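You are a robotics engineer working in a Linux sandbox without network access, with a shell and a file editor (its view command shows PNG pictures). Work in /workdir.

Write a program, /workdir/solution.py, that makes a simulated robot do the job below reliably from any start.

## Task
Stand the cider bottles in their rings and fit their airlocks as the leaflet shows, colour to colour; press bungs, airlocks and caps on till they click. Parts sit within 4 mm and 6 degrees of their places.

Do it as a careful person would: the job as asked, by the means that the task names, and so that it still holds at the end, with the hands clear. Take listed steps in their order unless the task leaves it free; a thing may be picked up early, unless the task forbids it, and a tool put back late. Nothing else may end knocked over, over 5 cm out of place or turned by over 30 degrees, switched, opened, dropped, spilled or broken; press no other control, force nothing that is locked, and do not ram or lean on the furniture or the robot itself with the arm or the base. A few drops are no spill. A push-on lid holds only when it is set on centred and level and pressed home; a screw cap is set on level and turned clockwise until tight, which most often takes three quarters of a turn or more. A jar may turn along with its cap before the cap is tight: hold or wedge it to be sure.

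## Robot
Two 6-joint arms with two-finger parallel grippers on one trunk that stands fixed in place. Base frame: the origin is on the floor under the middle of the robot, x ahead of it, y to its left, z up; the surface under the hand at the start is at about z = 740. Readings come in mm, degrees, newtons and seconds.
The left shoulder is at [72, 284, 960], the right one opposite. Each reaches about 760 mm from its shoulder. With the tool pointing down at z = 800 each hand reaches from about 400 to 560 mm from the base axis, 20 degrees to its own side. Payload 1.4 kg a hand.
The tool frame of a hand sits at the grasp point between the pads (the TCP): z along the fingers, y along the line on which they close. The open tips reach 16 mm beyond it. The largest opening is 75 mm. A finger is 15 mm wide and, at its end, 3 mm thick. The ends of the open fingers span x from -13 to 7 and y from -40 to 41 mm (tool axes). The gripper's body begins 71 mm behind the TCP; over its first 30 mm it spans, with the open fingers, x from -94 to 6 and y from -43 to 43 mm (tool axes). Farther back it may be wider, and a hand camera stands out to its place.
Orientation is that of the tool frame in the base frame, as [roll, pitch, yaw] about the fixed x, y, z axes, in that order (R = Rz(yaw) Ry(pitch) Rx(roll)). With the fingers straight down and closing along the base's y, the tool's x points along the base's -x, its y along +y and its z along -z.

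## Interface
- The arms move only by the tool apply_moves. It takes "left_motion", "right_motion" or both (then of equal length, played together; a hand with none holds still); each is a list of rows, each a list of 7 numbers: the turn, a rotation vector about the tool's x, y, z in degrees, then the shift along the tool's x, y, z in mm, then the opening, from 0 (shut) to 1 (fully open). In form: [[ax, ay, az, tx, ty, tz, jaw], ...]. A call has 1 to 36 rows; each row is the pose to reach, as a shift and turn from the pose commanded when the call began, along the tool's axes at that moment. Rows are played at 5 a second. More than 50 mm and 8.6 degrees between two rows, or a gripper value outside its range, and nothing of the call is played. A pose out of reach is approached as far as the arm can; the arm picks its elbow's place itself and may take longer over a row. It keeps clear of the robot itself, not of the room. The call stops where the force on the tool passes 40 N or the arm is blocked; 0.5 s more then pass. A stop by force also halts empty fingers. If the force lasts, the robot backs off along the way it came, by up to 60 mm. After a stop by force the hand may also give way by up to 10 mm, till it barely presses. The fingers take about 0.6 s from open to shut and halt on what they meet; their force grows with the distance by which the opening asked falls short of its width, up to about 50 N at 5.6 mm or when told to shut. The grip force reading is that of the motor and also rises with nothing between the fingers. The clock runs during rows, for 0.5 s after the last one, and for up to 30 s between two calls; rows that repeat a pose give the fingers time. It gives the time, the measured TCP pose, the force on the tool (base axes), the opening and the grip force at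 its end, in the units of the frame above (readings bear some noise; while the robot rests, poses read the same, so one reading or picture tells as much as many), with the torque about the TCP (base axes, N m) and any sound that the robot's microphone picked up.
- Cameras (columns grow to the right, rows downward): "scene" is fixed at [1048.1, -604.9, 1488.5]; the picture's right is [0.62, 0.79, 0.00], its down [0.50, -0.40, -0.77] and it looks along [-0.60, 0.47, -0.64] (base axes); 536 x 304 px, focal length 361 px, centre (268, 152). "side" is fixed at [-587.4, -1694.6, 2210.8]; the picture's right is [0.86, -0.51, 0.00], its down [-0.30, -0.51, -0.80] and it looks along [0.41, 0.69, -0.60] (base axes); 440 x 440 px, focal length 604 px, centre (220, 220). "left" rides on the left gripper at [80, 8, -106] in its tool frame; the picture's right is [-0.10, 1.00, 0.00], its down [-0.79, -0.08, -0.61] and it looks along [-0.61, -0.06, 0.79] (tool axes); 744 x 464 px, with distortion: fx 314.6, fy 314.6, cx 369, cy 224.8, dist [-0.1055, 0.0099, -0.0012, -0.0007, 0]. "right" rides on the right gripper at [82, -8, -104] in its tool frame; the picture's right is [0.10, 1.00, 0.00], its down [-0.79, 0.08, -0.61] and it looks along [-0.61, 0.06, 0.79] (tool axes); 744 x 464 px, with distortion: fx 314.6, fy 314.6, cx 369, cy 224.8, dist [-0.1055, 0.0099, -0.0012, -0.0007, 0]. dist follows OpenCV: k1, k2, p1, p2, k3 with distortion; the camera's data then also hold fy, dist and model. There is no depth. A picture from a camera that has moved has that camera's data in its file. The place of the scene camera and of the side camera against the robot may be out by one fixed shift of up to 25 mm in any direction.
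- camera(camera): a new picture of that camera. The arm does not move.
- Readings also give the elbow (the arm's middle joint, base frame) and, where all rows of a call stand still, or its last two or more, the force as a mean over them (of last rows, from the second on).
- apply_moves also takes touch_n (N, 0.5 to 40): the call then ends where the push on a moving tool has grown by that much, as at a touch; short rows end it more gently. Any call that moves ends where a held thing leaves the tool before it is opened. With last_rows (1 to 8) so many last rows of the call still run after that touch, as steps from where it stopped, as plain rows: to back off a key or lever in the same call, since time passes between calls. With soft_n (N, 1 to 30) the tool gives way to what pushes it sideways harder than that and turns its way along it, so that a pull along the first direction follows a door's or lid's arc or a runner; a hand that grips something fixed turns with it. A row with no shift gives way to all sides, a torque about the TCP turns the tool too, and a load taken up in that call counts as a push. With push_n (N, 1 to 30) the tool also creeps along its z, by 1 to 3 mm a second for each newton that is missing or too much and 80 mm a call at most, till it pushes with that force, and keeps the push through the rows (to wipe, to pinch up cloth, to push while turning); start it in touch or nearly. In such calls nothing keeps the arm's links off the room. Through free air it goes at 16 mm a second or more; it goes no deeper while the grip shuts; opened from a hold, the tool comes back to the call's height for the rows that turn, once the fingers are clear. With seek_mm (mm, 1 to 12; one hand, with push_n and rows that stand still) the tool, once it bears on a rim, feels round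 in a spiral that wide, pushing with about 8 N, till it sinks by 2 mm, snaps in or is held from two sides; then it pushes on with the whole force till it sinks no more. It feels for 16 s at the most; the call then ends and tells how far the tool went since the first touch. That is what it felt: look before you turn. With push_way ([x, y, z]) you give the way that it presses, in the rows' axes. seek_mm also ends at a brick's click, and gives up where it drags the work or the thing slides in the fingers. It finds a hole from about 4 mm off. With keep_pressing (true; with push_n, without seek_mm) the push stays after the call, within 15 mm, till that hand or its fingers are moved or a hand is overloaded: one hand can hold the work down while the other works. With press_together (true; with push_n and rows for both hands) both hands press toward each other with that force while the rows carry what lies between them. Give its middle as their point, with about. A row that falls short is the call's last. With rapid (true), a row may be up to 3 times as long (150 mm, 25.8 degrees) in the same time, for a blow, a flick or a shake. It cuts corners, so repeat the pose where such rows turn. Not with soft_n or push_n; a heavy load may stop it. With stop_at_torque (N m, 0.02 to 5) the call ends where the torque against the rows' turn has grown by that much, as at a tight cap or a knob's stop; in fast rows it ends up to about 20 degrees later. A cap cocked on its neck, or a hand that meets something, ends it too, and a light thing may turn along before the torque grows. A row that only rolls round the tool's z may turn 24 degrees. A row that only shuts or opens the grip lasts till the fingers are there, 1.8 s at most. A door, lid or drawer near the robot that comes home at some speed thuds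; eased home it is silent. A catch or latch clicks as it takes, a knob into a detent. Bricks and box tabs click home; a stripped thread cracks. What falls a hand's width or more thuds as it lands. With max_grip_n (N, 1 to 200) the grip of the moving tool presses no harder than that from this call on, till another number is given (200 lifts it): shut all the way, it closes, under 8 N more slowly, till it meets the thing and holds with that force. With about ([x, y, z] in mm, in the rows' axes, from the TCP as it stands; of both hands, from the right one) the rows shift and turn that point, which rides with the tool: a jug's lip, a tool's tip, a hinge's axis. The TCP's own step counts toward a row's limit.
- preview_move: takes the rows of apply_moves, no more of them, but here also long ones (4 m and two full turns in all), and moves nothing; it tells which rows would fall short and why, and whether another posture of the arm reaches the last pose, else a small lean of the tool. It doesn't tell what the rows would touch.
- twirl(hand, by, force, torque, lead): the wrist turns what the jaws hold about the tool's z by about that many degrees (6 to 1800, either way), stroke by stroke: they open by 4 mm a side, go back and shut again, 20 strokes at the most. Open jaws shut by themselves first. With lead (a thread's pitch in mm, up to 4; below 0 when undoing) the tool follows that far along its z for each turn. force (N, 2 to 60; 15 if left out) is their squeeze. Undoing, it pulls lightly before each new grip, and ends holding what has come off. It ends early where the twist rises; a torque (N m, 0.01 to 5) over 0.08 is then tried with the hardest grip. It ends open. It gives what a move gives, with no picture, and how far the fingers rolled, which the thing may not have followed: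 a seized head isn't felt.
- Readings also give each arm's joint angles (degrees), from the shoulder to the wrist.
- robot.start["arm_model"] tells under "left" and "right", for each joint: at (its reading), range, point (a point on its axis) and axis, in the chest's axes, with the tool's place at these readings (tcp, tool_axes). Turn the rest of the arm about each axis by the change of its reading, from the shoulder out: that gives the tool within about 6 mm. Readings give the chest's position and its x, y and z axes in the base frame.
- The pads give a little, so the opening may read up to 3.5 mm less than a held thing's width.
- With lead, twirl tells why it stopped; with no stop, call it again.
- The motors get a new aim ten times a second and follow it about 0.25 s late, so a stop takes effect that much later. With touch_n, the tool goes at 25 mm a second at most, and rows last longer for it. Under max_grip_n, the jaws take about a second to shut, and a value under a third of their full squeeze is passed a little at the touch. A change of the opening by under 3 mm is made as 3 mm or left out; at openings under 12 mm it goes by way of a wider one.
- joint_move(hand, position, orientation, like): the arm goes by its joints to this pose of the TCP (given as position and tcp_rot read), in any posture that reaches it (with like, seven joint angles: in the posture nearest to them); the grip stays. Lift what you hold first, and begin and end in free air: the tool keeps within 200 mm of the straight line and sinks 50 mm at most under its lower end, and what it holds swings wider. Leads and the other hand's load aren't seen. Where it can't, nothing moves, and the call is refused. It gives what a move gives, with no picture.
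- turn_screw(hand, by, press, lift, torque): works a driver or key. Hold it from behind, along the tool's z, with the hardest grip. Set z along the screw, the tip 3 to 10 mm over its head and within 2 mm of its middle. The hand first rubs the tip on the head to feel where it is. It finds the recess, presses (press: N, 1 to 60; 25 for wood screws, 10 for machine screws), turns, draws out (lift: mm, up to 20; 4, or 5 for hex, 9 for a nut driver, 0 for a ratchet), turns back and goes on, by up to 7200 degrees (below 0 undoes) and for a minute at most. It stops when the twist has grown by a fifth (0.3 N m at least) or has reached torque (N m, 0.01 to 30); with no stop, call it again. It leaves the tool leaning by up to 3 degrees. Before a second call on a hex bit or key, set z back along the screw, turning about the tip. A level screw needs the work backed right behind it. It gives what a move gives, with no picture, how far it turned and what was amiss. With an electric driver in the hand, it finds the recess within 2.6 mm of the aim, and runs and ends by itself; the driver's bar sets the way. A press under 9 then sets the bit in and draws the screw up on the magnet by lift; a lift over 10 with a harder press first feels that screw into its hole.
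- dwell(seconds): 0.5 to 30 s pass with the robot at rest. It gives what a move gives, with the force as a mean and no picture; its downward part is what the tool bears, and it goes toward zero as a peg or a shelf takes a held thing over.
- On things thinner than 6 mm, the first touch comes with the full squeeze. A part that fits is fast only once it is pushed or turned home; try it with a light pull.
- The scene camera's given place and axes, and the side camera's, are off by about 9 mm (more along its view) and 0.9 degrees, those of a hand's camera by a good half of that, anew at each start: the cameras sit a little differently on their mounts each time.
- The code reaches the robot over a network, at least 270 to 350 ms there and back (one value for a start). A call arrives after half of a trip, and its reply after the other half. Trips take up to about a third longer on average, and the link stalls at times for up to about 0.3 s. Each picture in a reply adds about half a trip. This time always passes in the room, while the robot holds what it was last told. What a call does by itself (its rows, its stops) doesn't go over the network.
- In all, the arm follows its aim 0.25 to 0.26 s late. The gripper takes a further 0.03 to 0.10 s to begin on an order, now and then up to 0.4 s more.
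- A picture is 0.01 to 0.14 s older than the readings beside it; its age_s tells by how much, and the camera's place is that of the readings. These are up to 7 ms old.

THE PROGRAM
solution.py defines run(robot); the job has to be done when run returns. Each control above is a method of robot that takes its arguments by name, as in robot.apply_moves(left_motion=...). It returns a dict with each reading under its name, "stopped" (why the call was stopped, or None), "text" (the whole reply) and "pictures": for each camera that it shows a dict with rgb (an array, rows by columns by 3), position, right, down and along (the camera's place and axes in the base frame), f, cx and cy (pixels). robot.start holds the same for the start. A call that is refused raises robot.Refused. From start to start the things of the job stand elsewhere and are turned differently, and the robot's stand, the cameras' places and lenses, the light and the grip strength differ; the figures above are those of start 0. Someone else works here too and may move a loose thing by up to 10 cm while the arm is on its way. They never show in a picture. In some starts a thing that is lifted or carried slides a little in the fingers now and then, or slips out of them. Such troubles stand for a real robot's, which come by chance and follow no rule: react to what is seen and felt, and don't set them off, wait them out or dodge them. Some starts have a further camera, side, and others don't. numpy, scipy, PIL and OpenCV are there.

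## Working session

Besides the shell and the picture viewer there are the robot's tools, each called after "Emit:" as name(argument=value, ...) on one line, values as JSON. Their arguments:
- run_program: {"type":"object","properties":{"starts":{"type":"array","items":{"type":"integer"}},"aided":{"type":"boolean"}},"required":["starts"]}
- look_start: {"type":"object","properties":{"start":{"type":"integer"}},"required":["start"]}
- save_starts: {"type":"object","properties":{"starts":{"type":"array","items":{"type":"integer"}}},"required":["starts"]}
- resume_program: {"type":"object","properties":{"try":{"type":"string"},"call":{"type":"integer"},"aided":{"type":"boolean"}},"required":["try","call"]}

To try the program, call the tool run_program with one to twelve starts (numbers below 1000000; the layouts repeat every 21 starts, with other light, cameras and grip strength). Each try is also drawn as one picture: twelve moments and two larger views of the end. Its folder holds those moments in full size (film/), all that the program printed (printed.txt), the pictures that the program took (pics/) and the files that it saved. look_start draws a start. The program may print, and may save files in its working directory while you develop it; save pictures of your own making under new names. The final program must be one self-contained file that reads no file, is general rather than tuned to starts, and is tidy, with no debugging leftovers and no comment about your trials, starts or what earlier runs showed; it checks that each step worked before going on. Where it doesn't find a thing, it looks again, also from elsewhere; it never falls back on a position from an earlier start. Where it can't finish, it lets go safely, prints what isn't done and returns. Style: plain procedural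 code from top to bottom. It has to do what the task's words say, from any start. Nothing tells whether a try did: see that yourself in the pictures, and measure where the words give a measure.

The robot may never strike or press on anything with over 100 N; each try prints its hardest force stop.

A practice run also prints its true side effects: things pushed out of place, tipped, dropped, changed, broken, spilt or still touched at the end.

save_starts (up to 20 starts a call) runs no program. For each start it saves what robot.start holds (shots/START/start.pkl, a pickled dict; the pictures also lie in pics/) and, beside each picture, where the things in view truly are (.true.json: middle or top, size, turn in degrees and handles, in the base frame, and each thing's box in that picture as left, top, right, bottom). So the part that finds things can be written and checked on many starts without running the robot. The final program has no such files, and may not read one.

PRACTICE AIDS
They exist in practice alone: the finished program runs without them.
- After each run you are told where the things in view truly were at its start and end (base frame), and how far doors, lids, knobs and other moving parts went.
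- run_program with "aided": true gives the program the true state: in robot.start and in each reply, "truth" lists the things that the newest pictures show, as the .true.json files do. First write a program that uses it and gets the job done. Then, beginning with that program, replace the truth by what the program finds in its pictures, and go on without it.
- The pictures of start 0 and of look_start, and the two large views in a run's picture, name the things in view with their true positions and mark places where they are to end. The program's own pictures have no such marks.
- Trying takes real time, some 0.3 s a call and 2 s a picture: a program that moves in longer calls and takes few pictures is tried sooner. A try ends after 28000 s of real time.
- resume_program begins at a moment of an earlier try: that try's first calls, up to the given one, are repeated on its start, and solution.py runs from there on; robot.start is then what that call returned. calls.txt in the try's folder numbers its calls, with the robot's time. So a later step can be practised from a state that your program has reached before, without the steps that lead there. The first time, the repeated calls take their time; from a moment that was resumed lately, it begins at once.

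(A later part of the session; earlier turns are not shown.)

```bash
cd /workdir && cat src/4_plan.py
```

```text
# ---------------------------------------------------------------- collisions

def finger_balls():
    balls = []
    for z in (14.5, 7, 0, -12, -24, -37, -52):
        r = np.interp(z, [-55, -35, -12.7, 14.5], [11.3, 8.3, 3.6, 1.5])
        back = np.interp(z, [-52, -45, -10, 14.5], [-60, -55, -26, -6.5])
        balls += [[x, r, z, r] for x in np.linspace(6 - r, back + r, 3)]
    return np.array(balls)


# The hand as balls (x, y, z, radius) in the tool frame: one finger, then palm, wrist and camera.
FINGER_BALLS = finger_balls()
HAND_BALLS = np.array([[x, y, -86, 17] for x in (-9, -33, -57, -81) for y in (-28, 0, 28)]
                      + [[-86, y, -68, 11] for y in (-32, 0, 32)] + [[-44, y, -118, 30] for y in (-15, 15)]
                      + [[-44, 0, -166, 36], [15, 0, -112, 18], [50, 0, -112, 18], [88, -8, -116, 15], [88, 8, -116, 15]])
TABLE_SLAB = Record(pose=(np.array([0, 0, TABLE - 500]), np.eye(3)), half=np.array([3e3, 3e3, 500]), spare=0)
# The robot's own platform, trunk and shoulders, with the room that it keeps from them.
BODY = [Record(pose=(np.array(centre), np.eye(3)), half=np.array(half), spare=spare) for centre, half, spare in (
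    ((0, 0, 828), (142, 412, 5), 40), ((0, 0, 1200), (40, 400), 50),
    ((60, 300, 950), (60, 120), 14), ((60, -300, 950), (60, 120), 14))]


def solids_of(thing, pose=None, stack=None, spare=4):
    """Boxes (three half sizes) and cylinders (two) that stand for a thing, with the room to spare round them."""
    pose = pose or thing.pose
    if thing.kind == "rack":
        return [Record(pose=compose(pose, (15 * Z, np.eye(3))), half=np.array([90, 30, 15]), spare=0)]
    solids = []
    for k, kind in enumerate(stack or thing.stack):
        for radius, low, high in CYLINDERS[kind]:
            centre = Z * ((SEAT[kind] if k else 0) + (low + high) / 2)
            solids.append(Record(pose=compose(pose, (centre, np.eye(3))), half=np.array([radius, (high - low) / 2]),
                                 spare=spare * (thing.kind == "bottle")))
    return solids


def tray_pose():
    rings = [the("ring", colour).pose[0] for colour in COLOURS]
    span = max((a - b for a in rings for b in rings), key=norm)
    return np.r_[np.mean(rings, axis=0)[:2], TABLE], turn(Z * heading(span))


def scene(*without):
    """Everything that an arm could hit."""
    solids = [TABLE_SLAB]
    if all(the("ring", colour).pose for colour in COLOURS):
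        solids += [Record(pose=tray_pose(), half=np.array(half), spare=0) for half in ([150, 47, 20], [176, 10, 6])]
    if world.leaflet:
        solids.append(Record(pose=world.leaflet[0], half=world.leaflet[1], spare=0))
    for thing in world.things:
        if thing.pose and not thing.holder and thing not in without:
            solids += solids_of(thing)
    return solids


def gaps(points, radii, solids, enough=70):
    """Distance of each ball from the nearest solid."""
    flat, radii = points.reshape(-1, 3), np.broadcast_to(radii, points.shape[:-1]).ravel()
    nearest = np.full(len(flat), float(enough))
    for solid in solids:
        (centre, R), size = solid.pose, norm(solid.half) + solid.spare
        near = np.flatnonzero(flat[:, 2] - radii < centre[2] + size + nearest)
        near = near[norm(flat[near] - centre) - radii[near] < size + nearest[near]]
        local = np.abs((flat[near] - centre) @ R)
        beyond = (np.c_[norm(local[:, :2]), local[:, 2]] if len(solid.half) == 2 else local) - solid.half
        distance = norm(np.maximum(beyond, 0)) + np.minimum(beyond.max(1), 0) - radii[near] - solid.spare
        nearest[near] = np.minimum(nearest[near], distance)
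    return nearest.reshape(points.shape[:-1])


def balls_of(kind, pose):
    """Balls that fill a round thing."""
    balls = []
    for radius, low, high in CYLINDERS[kind]:
        r = min(radius, (high - low) / 2, 12)
        hoop = (radius - r) * level(np.arange(0, 360, 45.0 if radius > r else 360.0))
        balls += [np.r_[pose[0] + pose[1] @ (point + Z * h), r]
                  for h in np.linspace(low + r, high - r, int((high - low) / 30) + 2) for point in hoop]
    return np.array(balls)


def joints_for(arm, p, R):
    """About the joint readings at which the tool truly has these poses."""
    shift, back = invert(foot_error(arm))
    return inverse(arm, shift + p @ back.T, back @ R) - joint_error(arm, HOME)


def freedom(q):
    """Degrees to the nearest joint limit."""
    return np.minimum(q - LIMITS[0], LIMITS[1] - q).min(-1)


def clearance(arm, p, R, width, solids, load=None):
    """Least distance of arm, hand and load from the solids at each tool pose; very low out of reach."""
    q = joints_for(arm, p, R)
    room, fine = np.full(len(p), -99.0), freedom(q) > -1.5
    if fine.any():
        p, R, q, width = p[fine], R[fine], q[fine], np.broadcast_to(width, fine.shape)[fine]
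        balls = np.vstack([FINGER_BALLS, FINGER_BALLS * [1, -1, 1, 1], HAND_BALLS] + ([] if load is None else [load]))
        sides = np.sign(balls[:, 1]) * (np.arange(len(balls)) < 2 * len(FINGER_BALLS))
        centres = balls[:, :3] + (width[:, None] * sides / 2)[..., None] * Y
        ahead = level(q[:, 0])
        pitch = q[:, 1:4].sum(1)[:, None]
        upper, last, out = (np.sin(a) * ahead + np.cos(a) * Z for a in np.radians([q[:, 1:2], pitch, pitch - 90]))
        elbow = arm.base + LINKS[0, 0] * ahead + LINKS[1, 2] * upper
        wrist = p - R @ LINKS[5] - LINKS[3, 2] * last
        motor = wrist + 70 * last + 60 * out
        links = [motor, elbow - 100 * upper, wrist + 37 * last, *np.linspace(elbow, wrist, 7)]
        hand = p[:, None] + centres @ R.transpose(0, 2, 1)
        least = gaps(np.hstack([hand, np.stack(links, 1)]), np.r_[balls[:, 3], 46, [40] * 9], solids).min(1)
        close = norm(hand[..., :2].mean(1) * [1, 0.45]) < 380
        least[close] -= 99 * (gaps(hand[close], balls[:, 3], BODY, 1).min(1) < 0)
        room[fine] = least
    return room


# ---------------------------------------------------------------- paths

# A hand's place: heading, distance and height from its shoulder's axis, azimuth against that heading, tilt and bank.
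PLACE_SCALE = np.array([7, 1, 1, 3, 4, 3.0])


def place_of(arm, pose):
    p, R = pose
    yaw, azimuth, bank = heading(p - arm.base), heading(R[:, 1]) - 90, np.degrees(np.arcsin(R[2, 1]))
    tilt = np.degrees(np.arctan2(R[:, 2] @ level(azimuth), -R[:, 0] @ level(azimuth)))
    return np.array([yaw, norm((p - arm.base)[:2]), p[2], wrap(azimuth - yaw), tilt, bank])


def poses_at(arm, places):
    yaw, distance, height, swing, tilt, bank = np.moveaxis(places, -1, 0)
    p = arm.base * [1, 1, 0] + level(yaw) * distance[..., None] + Z * height[..., None]
    return p, aimed(yaw + swing, tilt, bank)


def own_side(arm, yaw, distance, height, swing, tilt):
    """A place whose angles count outward from the robot's middle."""
    return np.array([arm.side * yaw, distance, height, arm.side * swing, tilt, 0.0])


def parking(arm):
    return own_side(arm, 35, 250, 1100, 0, 28)


def detours(place, upright):
    """A place itself, then places above and behind it, some with the hand turned straight ahead."""
    shifts = np.c_[block((0, -12, 12), (0, -50, -110, -180, -250), (0, 50, 110, 170, 230, 290)), np.zeros((90, 3))]
    turns = [(0, place[4])] if upright else [(0, 22), (0, 45), (place[3] * 0.7, 40)]
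    return np.vstack([place + shifts] + [(place + shifts) * [1, 1, 1, 0, 0, 0] + [0, 0, 0, *t, 0] for t in turns])


def find_path(arm, start, goal, width, solids, load=None, upright=False, margins=(40, 22, 10)):
    """Places along a short way from start to goal that keeps well clear of everything; None if there is none."""
    solids = solids + [Record(pose=TABLE_SLAB.pose, half=TABLE_SLAB.half, spare=15)]
    ends = np.array([start, goal])
    end_room = clearance(arm, *poses_at(arm, ends), width, solids, load)
    if end_room[1] < -25:
        return None

    def room_along(a, b):
        """The least room on the way, apart from what has to be put up with near the ends."""
        steps = a + np.linspace(0, 1, int(norm((b - a) * PLACE_SCALE) / 14) + 3)[1:, None] * (b - a)
        away = norm((steps[:, None] - ends) * PLACE_SCALE)
        excused = np.where(away < 30, end_room, np.maximum(end_room, 0) + 0.2 * away).min(1) - 1.5
        room = clearance(arm, *poses_at(arm, steps), width, solids, load)
        return np.min(room, where=room < excused, initial=70)

    if room_along(start, goal) > 40:
        return ends
    vias = [detours(end, upright) for end in ends]
    rooms = [np.r_[70, clearance(arm, *poses_at(arm, via[1:]), width, solids, load)] for via in vias]
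    known = [np.arange(len(via)) == 0 for via in vias]
    first, last = (norm((via - via[0]) * PLACE_SCALE) + 50 * ~at_end for via, at_end in zip(vias, known))
    lengths = first[:, None] + last + norm((vias[0][:, None] - vias[1]) * PLACE_SCALE)
    order = np.transpose(np.unravel_index(np.argsort(lengths, axis=None), lengths.shape))
    for margin in margins:
        tries = skip = 0
        for pair in order[(rooms[0][order[:, 0]] > margin) & (rooms[1][order[:, 1]] > margin)]:
            for via, room, done, k in zip(vias, rooms, known, pair):
                if not done[k] and min(rooms[0][pair[0]], rooms[1][pair[1]]) > margin:
                    room[k], done[k] = room_along(via[0], via[k]), True
            if min(rooms[0][pair[0]], rooms[1][pair[1]]) > margin and (skip := skip - 1) < 0:
                if room_along(vias[0][pair[0]], vias[1][pair[1]]) > margin:
                    return [start] + [via[k] for via, k in zip(vias, pair) if k] + [goal]
                tries += 1
                skip = tries ** 2 // 100
    return None


# ---------------------------------------------------------------- grasps

# Where each kind is held: height on its axis, how far beyond the TCP that point lies, and the squeeze (N).
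HOLD = {"bottle": (131.5, 4, 40), "bung": (20.5, 10, 14), "airlock": (42, 4, 22), "float": (33, 9, 14),
        "cap": (11, 10, 12)}
GIRTH = {"bottle": 34, "bung": 34, "airlock": 34, "float": 22, "cap": 40}
UPSIDE_DOWN = {"bung": (4, 23), "airlock": (42, 34), "float": (11, 22)}       # height and girth at which to take it
BELLY = (62, 66)                                                              # the same for a bottle that lies
MOUTH = {"bottle": 21, "bung": 145, "airlock": 159, "float": 225, "cap": 225}  # where a foot enters, over the tray
RELEASE = dict(SEAT, float=206)                                               # where that foot is let go
PRESS = {"bung": (26, 19), "airlock": (60, 54), "cap": (14, 22)}                # height pressed at, and the opening
PRESS_GAP = {"bung": 18, "airlock": 42, "cap": 18}                            # where the hand looks first, above that
LEAN = {"bottle": 0.3, "bung": 1.5, "airlock": 3, "float": 1, "cap": 1.5}     # how far a part may lean when set on
HOVER, STANDOFF = 14, 65                                                      # over a mouth, and back from a grasp
HOOK = 13                                                                     # a cap's lean as it is hooked on
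EASY = 8                                                                      # the highest cost of an easy grasp
BOTTLE_WEIGHT, TOWING_PUSH = 4.3, 3.5


def way_back(R, kind=None):
    """The direction in which a hand draws back from a grasp; from a bottle, so that the label stays in view."""
    return unit(0.55 * R[..., 0] + 0.15 * Z - R[..., 2] if kind == "bottle" else Z - R[..., 2])


def upright_tilt(axis):
    """The tool's tilt at which this direction of the tool frame points up."""
    return np.degrees(np.arctan2(-axis[..., 0], -axis[..., 2]))


def ground_frame(pose):
    """A level frame at a thing's foot, turned with it if it lies."""
    return pose[0], np.eye(3) if is_standing(pose) else turn(Z * heading(-pose[1][:, 2]))


def grasp_choices(kind, pose, towards, awkward):
    """Columns of: azimuth, tilt, bank, skew of the jaws, height on the thing's axis, girth there, mm short of it."""
    height, girth, tilts = HOLD[kind][0], GIRTH[kind], np.r_[-32:36:4, 36:57:2.0]
    if is_standing(pose):
        if pose[1][2, 2] < 0:
            (height, girth), tilts = UPSIDE_DOWN[kind], tilts[(tilts <= -16) | (tilts >= 42)]
        azimuths, holds = towards + np.arange(-110, 111, 10.0), [(height, girth)]
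        shorts = girth * np.array([0, 0.17, 0.26, 0.33, 0.38, 0.43][:2 + awkward * (4 if kind == "bung" else 1)])
        banks, skews = [0], [0]
    else:
        azimuths = heading(-pose[1][:, 2]) + np.array([0, 180])
        holds = [BELLY if kind == "bottle" else (height, girth)]
        banks, skews, shorts = [0], [0], [0]
        if awkward and kind == "airlock":
            holds += [(56, girth), (72, girth), (21, 17)]
        if awkward:
            banks, skews = [0, -10, 10, -20, 20, -28, 28], [0, -15, 15, -30, 30, -42, 42]
    grid = np.meshgrid(azimuths, tilts, banks, skews, np.arange(len(holds)), shorts)
    azimuth, tilt, bank, skew, hold, short = (a.ravel() for a in grid)
    return np.vstack([azimuth + skew, tilt, bank, skew, np.array(holds).T[:, hold], short])


def grasps(arm, thing, pose, solids, awkward=False):
    """The ways to take a thing that are in reach and clear, the best first."""
    kind, towards = thing.kind, heading(pose[0] - arm.base)
    azimuth, tilt, bank, skew, height, girth, short = choices = grasp_choices(kind, pose, towards, awkward)
    R = aimed(azimuth, tilt, bank)
    depth = np.minimum(HOLD[kind][1] + np.abs(bank) / 3.5, 11)
    point = pose[0] + pose[1][:, 2] * height[:, None]
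    p = point - R[..., 2] * depth[:, None] - level(azimuth) * short[:, None]
    q = joints_for(arm, p, R)
    keep = (freedom(q) > 2 - awkward) & ((short == 0) | (norm((p - arm.base)[:, :2]) > 560))
    keep &= (np.abs(skew) <= 15) | np.isin(height, (56, 21))
    p, R, point, q = p[keep], R[keep], point[keep], q[keep]
    azimuth, tilt, bank, skew, height, girth, short = choices[:, keep]
    own = solids_of(thing, pose, spare=0)
    above = [solid for solid in solids if solid is not TABLE_SLAB]
    found = []
    for extra in (20, 9):
        width = np.minimum(girth / np.cos(np.radians(skew)) + 15 * np.abs(np.tan(np.radians(skew))) + extra, 75)
        shut = np.where(skew == 0, girth + 8, width)
        fine = (clearance(arm, p, R, width, [TABLE_SLAB]) > 1) & (clearance(arm, p, R, shut, own) > 0.5)
        room = np.where(fine, 70.0, -99.0)
        for back in (0, 15, 35, STANDOFF):
            ok = room > 1
            way = p[ok] + back * way_back(R[ok], kind)
            room[ok] = np.minimum(room[ok], clearance(arm, way, R[ok], width[ok], above) - back / 15)
        cost = np.abs(wrap(azimuth - towards)) / 60 + np.abs(tilt - (34 if kind == "bottle" else 15)) / 20
        cost += 12 / np.clip(room, 1, 14) + (extra < 20) + 6 / freedom(q) + np.maximum(33 - q[:, 2], 0) / 5
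        cost += short / 2 + (bank / 12) ** 2 + (skew / 18) ** 2 + 2 * (girth < GIRTH[kind])
        cost += np.random.default_rng(thing.failures).uniform(-1, 1, len(cost)) * min(thing.failures, 3) / 2
        for k in np.flatnonzero(room > 1):
            square = compose(invert((p[k], R[k])), (point[k], turn(Z * skew[k])))
            found.append(Record(arm=arm, width=width[k], girth=girth[k], cost=cost[k],
                                tool=compose(invert(ground_frame(pose)), (p[k], R[k])),
                                held=compose(square, (pose[0] - point[k], pose[1])), info=choices[:, keep][:, k]))
    return sorted(found, key=lambda grasp: grasp.cost)


def holding(held, foot, R):
    """Tool pose(s) that put a held thing's foot here."""
    return foot - R @ held[0], R


def fitting(arm, kind, held, base, solids, spare=6):
    """The best (cost, tool rotation) with which to fit a held thing to the stack at base; None if there is none."""
    tilt = upright_tilt(held[1][:, 2])
    if not spare - 28 < tilt < 92 - 2 * spare:
        return None
    swing, best_tilt = np.arange(-60, 61, 10.0), 66 if tilt > 58 else 34 if kind == "bottle" else min(tilt, 30)
    azimuth = heading(base - arm.base) + swing
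    low, R = holding(held, base + Z * RELEASE[kind], aimed(azimuth, tilt))
    high = low + Z * (MOUTH[kind] + HOVER + 4 - RELEASE[kind])
    room = np.minimum(clearance(arm, low, R, GIRTH[kind] + 20, solids),
                      clearance(arm, high - 30 * level(azimuth), R, GIRTH[kind], solids, balls_of(kind, held)))
    if kind == "cap":
        hooked = holding(held, base + Z * MOUTH[kind], aimed(azimuth, tilt + HOOK))
        room = np.minimum(room, clearance(arm, *hooked, GIRTH[kind] + 20, solids))
    slack = freedom(joints_for(arm, high, R))
    cost = np.abs(swing) / 40 + 20 / np.clip(room, 1, 25) + 10 / np.maximum(slack, 1) + abs(tilt - best_tilt) / 13
    cost[(room < spare / 2) | (slack < spare)] = np.inf
    return (cost.min(), R[cost.argmin()]) if np.isfinite(cost.min()) else None


def direct_grasps(thing, pose, base, here, there):
    """The grasps with which one hand can take a thing and fit it, or stand it up, among the solids here and there."""
    found = []
    for arm in world.arms:
        fits = {}
        for grasp in grasps(arm, thing, pose, here) if norm((base - arm.base)[:2]) < 640 else []:
            key = round(upright_tilt(grasp.held[1][:, 2]))
            if grasp.cost > EASY:
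                break
            if is_fallen_bottle(thing, pose):
                fits[key] = (10, None) if 0 < key < 71 else None
            elif key not in fits:
                fits[key] = fitting(arm, thing.kind, grasp.held, base, there)
            if fits[key]:
                grasp.cost += fits[key][0]
                found.append(grasp)
    return sorted(found, key=lambda grasp: grasp.cost)


def first_open(thing, options, solids):
    """The first of these grasps to which there is a way from afar."""
    shut = []
    for grasp in options:
        p, R = compose(ground_frame(thing.pose), grasp.tool)
        if len(shut) < 10 and not any(arm is grasp.arm and norm(angles(R @ other.T)) < 14 for arm, other in shut):
            goal = place_of(grasp.arm, (p + STANDOFF * way_back(R, thing.kind), R))
            if find_path(grasp.arm, parking(grasp.arm), goal, grasp.width, solids) is not None:
                return grasp
            shut.append((grasp.arm, R))
    return None


def any_grasps(thing, solids):
    """The grasps of either hand, with awkward ones if need be; the best first."""
    found = []
    for awkward in (False, True):
        found += [grasp for arm in world.arms for grasp in grasps(arm, thing, thing.pose, solids, awkward)]
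        if any(grasp.cost < EASY for grasp in found):
            break
    return sorted(found, key=lambda grasp: grasp.cost)


def any_grasp(thing, solids):
    return first_open(thing, any_grasps(thing, solids), solids)


def towing(thing, solids):
    """The arm, tool pose and pull with which shut fingers can drag a low part from beyond reach; None if they can't."""
    arm, middle = nearest_arm(thing.pose[0]), middle_of(thing)
    outward = heading(middle - arm.base)
    if middle[2] > TABLE + 20 or norm((middle - arm.base)[:2]) < 620:
        return None
    R = np.array([aimed(outward, tilt) @ turn(Z * roll) for tilt in range(40, 69, 2) for roll in range(-90, 91, 15)])
    p = middle + Z * (middle[2] - TABLE) + level(outward) * 8 * (thing.kind == "bung") - R[..., 2] * 14
    slack = freedom(joints_for(arm, p + 12 * Z, R))
    for pull in (-length * level(outward + swing) for length in (50, 70, 90) for swing in (0, 25, -25, 50, -50)):
        if gaps(np.linspace(middle, middle + pull, 8), RADIUS[thing.kind], solids[1:]).min() > 10 and any(
                grasp.cost < EASY for grasp in grasps(arm, thing, moved(thing.pose, np.r_[pull, 0 * X]), solids)):
            room = np.min([clearance(arm, p + share * pull, R, 0, solids) for share in (0, 0.5, 1)], axis=0)
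            best = np.minimum(room, slack).argmax()
            if min(room[best], slack[best]) > 4:
                return arm, (p[best], R[best]), pull
    return None


def pressing(kind, base, solids, handy):
    """The arm, tool pose and opening with which best to press a part home."""
    height, width = PRESS[kind]
    swing, tilt = (a.ravel() for a in np.meshgrid(np.arange(-40, 41, 10.0), np.arange(4, 45, 2.0)))
    options = []
    for arm in world.arms:
        R = aimed(heading(base - arm.base) + swing, tilt)
        p = base + Z * (SEAT[kind] + height) - R @ ([0, 0, 4] if kind == "airlock" else [4, 0, 14.6])
        slack = freedom(joints_for(arm, p + Z * PRESS_GAP[kind], R))
        room = clearance(arm, p, R, width, solids)
        cost = np.abs(swing) / 20 + tilt / 10 + 20 / np.clip(room, 1, 25) + 8 / np.maximum(slack, 1) + (arm is not handy)
        options += [(cost[k], arm, (p[k], R[k])) for k in np.flatnonzero((room > 4) & (slack > 4))]
    if not options:
        raise Setback("no room to press it")
    return min(options, key=lambda option: option[0])[1:] + (width,)


def nearest_arm(point):
    return min(world.arms, key=lambda arm: norm(point - arm.base))


def vantages(point, azimuth, distances):
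    """Arms and tool poses with a clear, close view of a point, looking about along this azimuth; the best first."""
    swing, tilt, back = (a.ravel() for a in np.meshgrid(np.arange(-110, 111, 10.0), (10, 25, 40), distances))
    solids, options = scene(), []
    for arm in world.arms:
        looking = heading(point - arm.base) + swing
        R = aimed(looking, tilt)
        p = point - R[..., 2] * back[:, None]
        sight = gaps(np.linspace(p + R @ arm.mount[0], point, 12)[:9], 0, solids[1:]).min(0)
        cost = np.abs(wrap(looking - azimuth)) / 25 + np.abs(swing) / 80 + np.abs(tilt - 25) / 20 + back / 100
        cost += 3 * (sight < 8) + arm.parked
        fine = (clearance(arm, p, R, 75, solids) > 22) & (freedom(joints_for(arm, p, R)) > 6)
        options += [(cost[k], arm, (p[k], R[k])) for k in np.flatnonzero(fine)]
    return [option[1:] for option in sorted(options, key=lambda option: option[0])]


def table_grid():
    """Points on the part of the table over which the things are spread."""
    centre, R = tray_pose()
    spread = (np.array([middle_of(thing) for thing in world.things if thing.pose]) - centre) @ R
    xs, ys = (np.linspace(low, high, int((high - low) / 24) + 2) for low, high in zip(spread.min(0)[:2], spread.max(0)))
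    return centre + block(xs, ys, (0,)) @ R.T


def ways_to_rest(thing):
    """The ways to set a held thing down: its lean once it rests, and the tool's tilt, which may fall short of that."""
    kind, upright, ways = thing.kind, upright_tilt(thing.pose[1][:, 2]), []
    fallen = [sign * lean for lean in FALLEN.get(kind, ())[:1] for sign in (1, -1)] + [180] * (kind in UPSIDE_DOWN)
    steepest = 72 if kind == "bottle" else 50
    for lean in fallen + [0] * (kind != "airlock"):
        tilt = wrap(upright + lean)
        slack = 26 if kind == "cap" or lean % 180 and kind != "bottle" else 4
        near = np.clip(tilt, -26, steepest)
        near = tilt + np.clip(near - tilt, -slack, slack) if abs(near - tilt) > 3 else tilt
        if -34 < near < steepest + 7:
            ways.append((lean, near, abs(near - tilt) / 8 + {0: 0, 180: 20}.get(lean, 4 * (kind != "airlock"))))
    return ways


def resting_place(arm, thing, base, later, keep_clear=None):
    """Where to put a held thing down so that it is easy to fit: its poses on release and at rest, the tool's rotation."""
    kind, here, width, load = thing.kind, scene(), min(arm.width + 20, 75), balls_of(thing.kind, thing.pose)
    room = gaps(world.table + 20 * Z, 0, [solid for solid in here + later if solid is not TABLE_SLAB], 120)
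    spots, room = world.table[room > 50], room[room > 50]
    shared = np.max([norm((spots - other.base)[:, :2]) for other in world.arms], axis=0) < 500
    k, swing = (a.ravel() for a in np.meshgrid(np.arange(len(spots)), np.arange(-100, 101, 20.0)))
    azimuth, outward = heading(spots[k] - arm.base) + swing, (spots[k] - nearest_arm(base).base) * [1, 1, 0]
    tries = []
    for lean, tilt, effort in ways_to_rest(thing):
        held_lean = tilt - upright_tilt(thing.pose[1][:, 2])
        forth, _, up = resting(kind, 0 * X, 0, held_lean)[0]
        R = aimed(azimuth, tilt)
        p = holding(thing.pose, spots[k] + forth * level(azimuth) + up * Z, R)[0]
        cost = effort + np.abs(swing) / 80 + 150 / room[k] + shared[k] + np.abs(norm(outward) - 350) / 60
        cost += 8 / np.clip(freedom(joints_for(arm, p, R)), 0.1, 20)
        if lean % 180:
            cost += 3 * np.maximum(0.3 + np.sign(lean) * (level(azimuth) * unit(outward)).sum(1), 0)
        cost += np.random.default_rng(thing.failures).uniform(0, 1, len(cost)) * min(thing.failures, 3) / 3
        if keep_clear:
            cost += 9 * (norm((spots[k] - middle_of(keep_clear))[:, :2]) < 230)
        order = np.argsort(cost)[:600]
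        fine = clearance(arm, p[order], R[order], width, [TABLE_SLAB]) > 0
        for lift in (25, 60):
            fine &= clearance(arm, p[order] + Z * lift, R[order], width, here, load) > 18
        tries += [(cost[j], *(resting(kind, spots[k[j]], azimuth[j], a) for a in (held_lean, lean)), R[j])
                  for j in order[fine][:60:4]]
    if not tries:
        raise Setback("no free place to put it down")
    rated = []
    for cost, released, pose, R in sorted(tries, key=lambda t: t[0]):
        onward = direct_grasps(thing, pose, base, here + later, later)
        rated.append((cost / 2 + (onward[0].cost if onward else 50), released, pose, R))
        if sum(rating[0] < 50 for rating in rated) >= 4:
            break
    return min(rated, key=lambda rating: rating[0])[1:]
```

```bash
cd /workdir && cat src/5_move.py
```

```text
# ---------------------------------------------------------------- moving

def ask(control, **arguments):
    """Call one of the robot's controls and count the clicks heard."""
    reply = control(**arguments)
    world.clicks += "snap" in str(reply.get("heard"))
    return reply


def tool_pose(arm):
    return true_pose(arm, read_joints(arm))


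def readings_for(arm, pose):
    q = inverse(arm, *compose(invert(foot_error(arm)), pose))
    return q - joint_error(arm, q)


def bearing(arm, q, point):
    """How far the soft joints must be commanded beyond q to push down with 1 N at this point."""
    return -COMPLIANCE * np.degrees(jacobian(arm, q, point)[2]) / 1000


def command_for(arm, pose):
    q = readings_for(arm, pose)
    return q + arm.trim - arm.burden * bearing(arm, q, pose[0])


def within_limits(q):
    """Joint angles that come near q, the shoulder and wrist making up for an elbow that can't straighten."""
    excess = max(LIMITS[0, 2] + 0.3 - q[2], 0)
    return np.clip(q + excess * np.array([0, -0.49, 1, -0.51, 0, 0]), LIMITS[0] + 0.3, LIMITS[1] - 0.3)


def take_up_rest(arm):
    """Count the next rows from where the arm has come to rest."""
    arm.trim = np.zeros(6)
    arm.command = command_for(arm, tool_pose(arm))


def halted(arm, reason):
    if arm.load and "left the tool" in reason:
        lose_load(arm)
        reason = "it slipped from the fingers"
    take_up_rest(arm)
    raise Setback(reason)


def play(arm, commands, **options):
    """Send joint commands as rows; a call that is stopped or falls short is a setback."""
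    rows, last = [], arm.command
    for q in map(within_limits, commands):
        p, R = compose(invert(forward(arm, last)), forward(arm, q))
        count = int(max(norm(p) / 44, norm(angles(R)) / 7.6)) + 1
        rows += [last + (q - last) * (k + 1) / count for k in range(count)]
        last = q
    for k in range(0, len(rows), 36):
        origin = invert(forward(arm, arm.command))
        steps = [compose(origin, forward(arm, q)) for q in rows[k:k + 36]]
        motion = [[*angles(R).tolist(), *p.tolist(), arm.jaw] for p, R in steps]
        reply = ask(world.robot.apply_moves, **{arm.name + "_motion": motion}, **options)
        take_readings(reply)
        arm.command, arm.parked = rows[k:k + 36][-1], False
        if reply["stopped"] or "out of reach" in reply["text"]:
            halted(arm, reply["stopped"] or "out of reach")


def eased(count):
    return (1 - np.cos(np.pi * np.arange(1, count + 1) / count)) / 2


def glide(arm, pose, step=10):
    """Go straight to a true pose, so many mm a row; a stretched arm gets longer to come to rest."""
    start = tool_pose(arm)
    twist = np.r_[pose[0] - start[0], angles(pose[1] @ start[1].T)]
    count = int(max(norm(twist[:3]) / step, norm(twist[3:]) / 4)) + 2
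    commands = [command_for(arm, moved(start, twist * share)) for share in eased(count)]
    play(arm, commands + commands[-1:] * (2 if commands[-1][2] < 36 else 0))


def settle(arm, pose, tolerance, tries=3):
    """Work off what the soft joints fall short of a true pose; its height counts half."""
    for _ in range(tries):
        if norm((tool_pose(arm)[0] - pose[0]) * [1, 1, 0.5]) < tolerance:
            break
        arm.trim = np.clip(arm.trim + 0.7 * (readings_for(arm, pose) - read_joints(arm)), -4, 4)
        play(arm, [command_for(arm, pose)])


def room_at(arm, pose, width, *ignored):
    return clearance(arm, pose[0][None], pose[1][None], width, scene(*ignored))[0]


def way_to(arm, pose):
    load = arm.load and balls_of(arm.load.kind, arm.load.pose)
    return find_path(arm, place_of(arm, tool_pose(arm)), place_of(arm, pose), arm.width, scene(), load, arm.burden > 0)


def travel(arm, pose):
    """Go to a true pose round all that is in the way, the other arm having made room."""
    for other in world.arms:
        if other is not arm and not other.parked and not other.load:
            park(other)
    path = way_to(arm, pose)
    if path is None and not arm.load and not arm.parked:
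        park(arm)
        path = way_to(arm, pose)
    if path is None:
        raise Setback("no free way")
    follow(arm, path)


def follow(arm, path):
    arm.trim = np.zeros(6)
    for a, b in zip(path, path[1:]):
        p, R = poses_at(arm, np.linspace(a, b, 10))
        rows = max(norm(np.diff(p, axis=0)).sum() / 24, sum(norm(angles(A.T @ B)) for A, B in zip(R, R[1:])) / 4.5)
        places = a + eased(int(rows * (1.4 if arm.burden else 1)) + 3)[:, None] * (b - a)
        play(arm, [command_for(arm, pose) for pose in zip(*poses_at(arm, places))])
        if norm(tool_pose(arm)[0] - p[-1]) > 20:
            halted(arm, "the arm is off its course")


def park(arm):
    """Take an arm up and out of the way."""
    start, goal = place_of(arm, tool_pose(arm)), parking(arm)
    path = find_path(arm, start, goal, arm.width, scene(), margins=(40, 22, 10, 0, -15))
    follow(arm, [start, start + [0, -20, 60, 0, 0, 0], goal] if path is None else path)
    arm.parked = True


def set_jaws(arm, width, **options):
    arm.jaw = float(np.clip(width / 75, 0, 1))
    play(arm, [arm.command] * 3, **options)


# ---------------------------------------------------------------- looking

# Places from which a hand surveys the table: heading, distance, height, swing and tilt.
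SURVEY = [(45, 260, 1040, 0, 11), (0, 260, 1040, 0, 11), (-45, 280, 1040, 0, 12), (-40, 420, 1060, 0, 27),
          (-10, 420, 1060, 0, 27), (22, 400, 1060, 0, 25), (0, 380, 1040, -50, 30), (-20, 380, 1040, 50, 30)]
MORE_SURVEY = [(85, 280, 1040, 0, 12), (55, 420, 1060, 0, 27), (70, 380, 1040, 50, 30), (25, 530, 1010, 0, 37),
               (0, 530, 1010, 0, 37), (-25, 530, 1010, 0, 37), (-20, 220, 1040, 0, 10)]


def snapshot(arm):
    return make_view(arm, ask(world.robot.camera, camera=arm.name)["pictures"][arm.name])


def stations(places, arms):
    return [(arm, poses_at(arm, own_side(arm, *place))) for arm in arms for place in places]


def views_from(posts):
    """Pictures from those of these arms and tool poses that can be reached."""
    views = []
    for arm, pose in posts:
        if room_at(arm, pose, 75) > 15 and way_to(arm, pose) is not None:
            arm.jaw = 1.0
            travel(arm, pose)
            views.append(snapshot(arm))
    return views


def survey():
    """Map the table with both hand cameras."""
    views = []
    for arm in sorted(world.arms, key=lambda arm: arm.side * arm.reading[0][1]):
        views.append(snapshot(arm))
        park(arm)
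    views += views_from(stations(SURVEY, world.arms))
    map_table(views)
    for arm in world.arms[::-1]:
        if not all(thing.pose for thing in world.things):
            more = views_from(stations(MORE_SURVEY, [arm]))
            for view in more:
                study(view)
            views = more + views
            locate_missing(views, SURE)
    locate_missing(views, LIKELY)
    if not all(the("ring", colour).pose for colour in COLOURS):
        raise Setback("the three rings are not found")
    world.table = table_grid()


def search(thing):
    """Look for a thing: first from close to where it was last seen, then from all round."""
    thing.lost, posts, views = False, stations(SURVEY + MORE_SURVEY, world.arms), []
    if thing.last_seen is not None:
        spot = np.r_[thing.last_seen[:2], TABLE + LENGTH[thing.kind]]
        posts.sort(key=lambda post: norm(post[1][0] + 250 * post[1][1][:, 2] - spot))
        outward = heading(spot - nearest_arm(spot).base)
        posts[:0] = [post for swing in (0, 70, -70) for post in vantages(spot, outward + swing, (130, 200))[:1]]
    for post in posts:
        for view in views_from([post]):
            study(view)
            views.insert(0, view)
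            if len(views) in (2, 3, 5, 8, 12, 18) and locate(thing, views, least=SURE):
                return
    if not locate(thing, views):
        raise Setback("not found")


def forget(thing):
    if thing.pose:
        thing.last_seen = tool_pose(thing.holder)[0] if thing.holder else middle_of(thing)
    thing.pose = thing.holder = thing.seat = None
    thing.lost, thing.laid_ready = True, False


def look(arm, *wanted):
    """Take a picture and follow all things in it, also those that have moved; try harder for the wanted ones."""
    view = snapshot(arm)
    study(view)
    for thing in world.things:
        if thing.pose and thing.holder in (None, arm) and not thing.seen:
            memory, loose = remember(), not (thing.holder or thing.seat or thing.kind == "ring")
            if thing in wanted:
                loosen(thing, [6, 1.5, 6, 5, 15, 5] if thing.holder else
                       [6, 6, 0, 0, 0, 0] if is_standing(thing.pose) else [6, 6, 2, 4, 4, 15])
                thing.seen = track(view, thing)
            if not thing.seen:
                restore(memory)
                if loose and outline(view, thing, thing.pose).share > 0.6:
                    thing.seen = locate(thing, [view], middle_of(thing))
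                if not thing.seen:
                    restore(memory)
                place_camera(view)
                mark_hidden(view)
    if arm.load and not (arm.load.seen and arm.load.seen.score > 0.72):
        arm.load.seen = find_slid(view, arm.load) or arm.load.seen
    return view


def look_at(point, azimuth, *wanted):
    """Look at a point from close by, about along this azimuth."""
    for arm, pose in vantages(point, azimuth, (70, 130))[:12]:
        if way_to(arm, pose) is not None:
            arm.jaw = 1.0
            travel(arm, pose)
            return look(arm, *wanted)
    raise Setback("no place to look from")


def inspect(thing):
    """Tell a thing's ends apart: look along a float, or across a fallen bottle."""
    thing.ends_known, axis = True, turn(Z * 90 * (thing.kind == "bottle")) @ thing.pose[1][:, 2]
    outward = thing.pose[0] - nearest_arm(thing.pose[0]).base
    look_at(middle_of(thing), heading(outward if is_standing(thing.pose) else axis * np.sign(axis @ outward)), thing)
    if not thing.seen:
        forget(thing)
```

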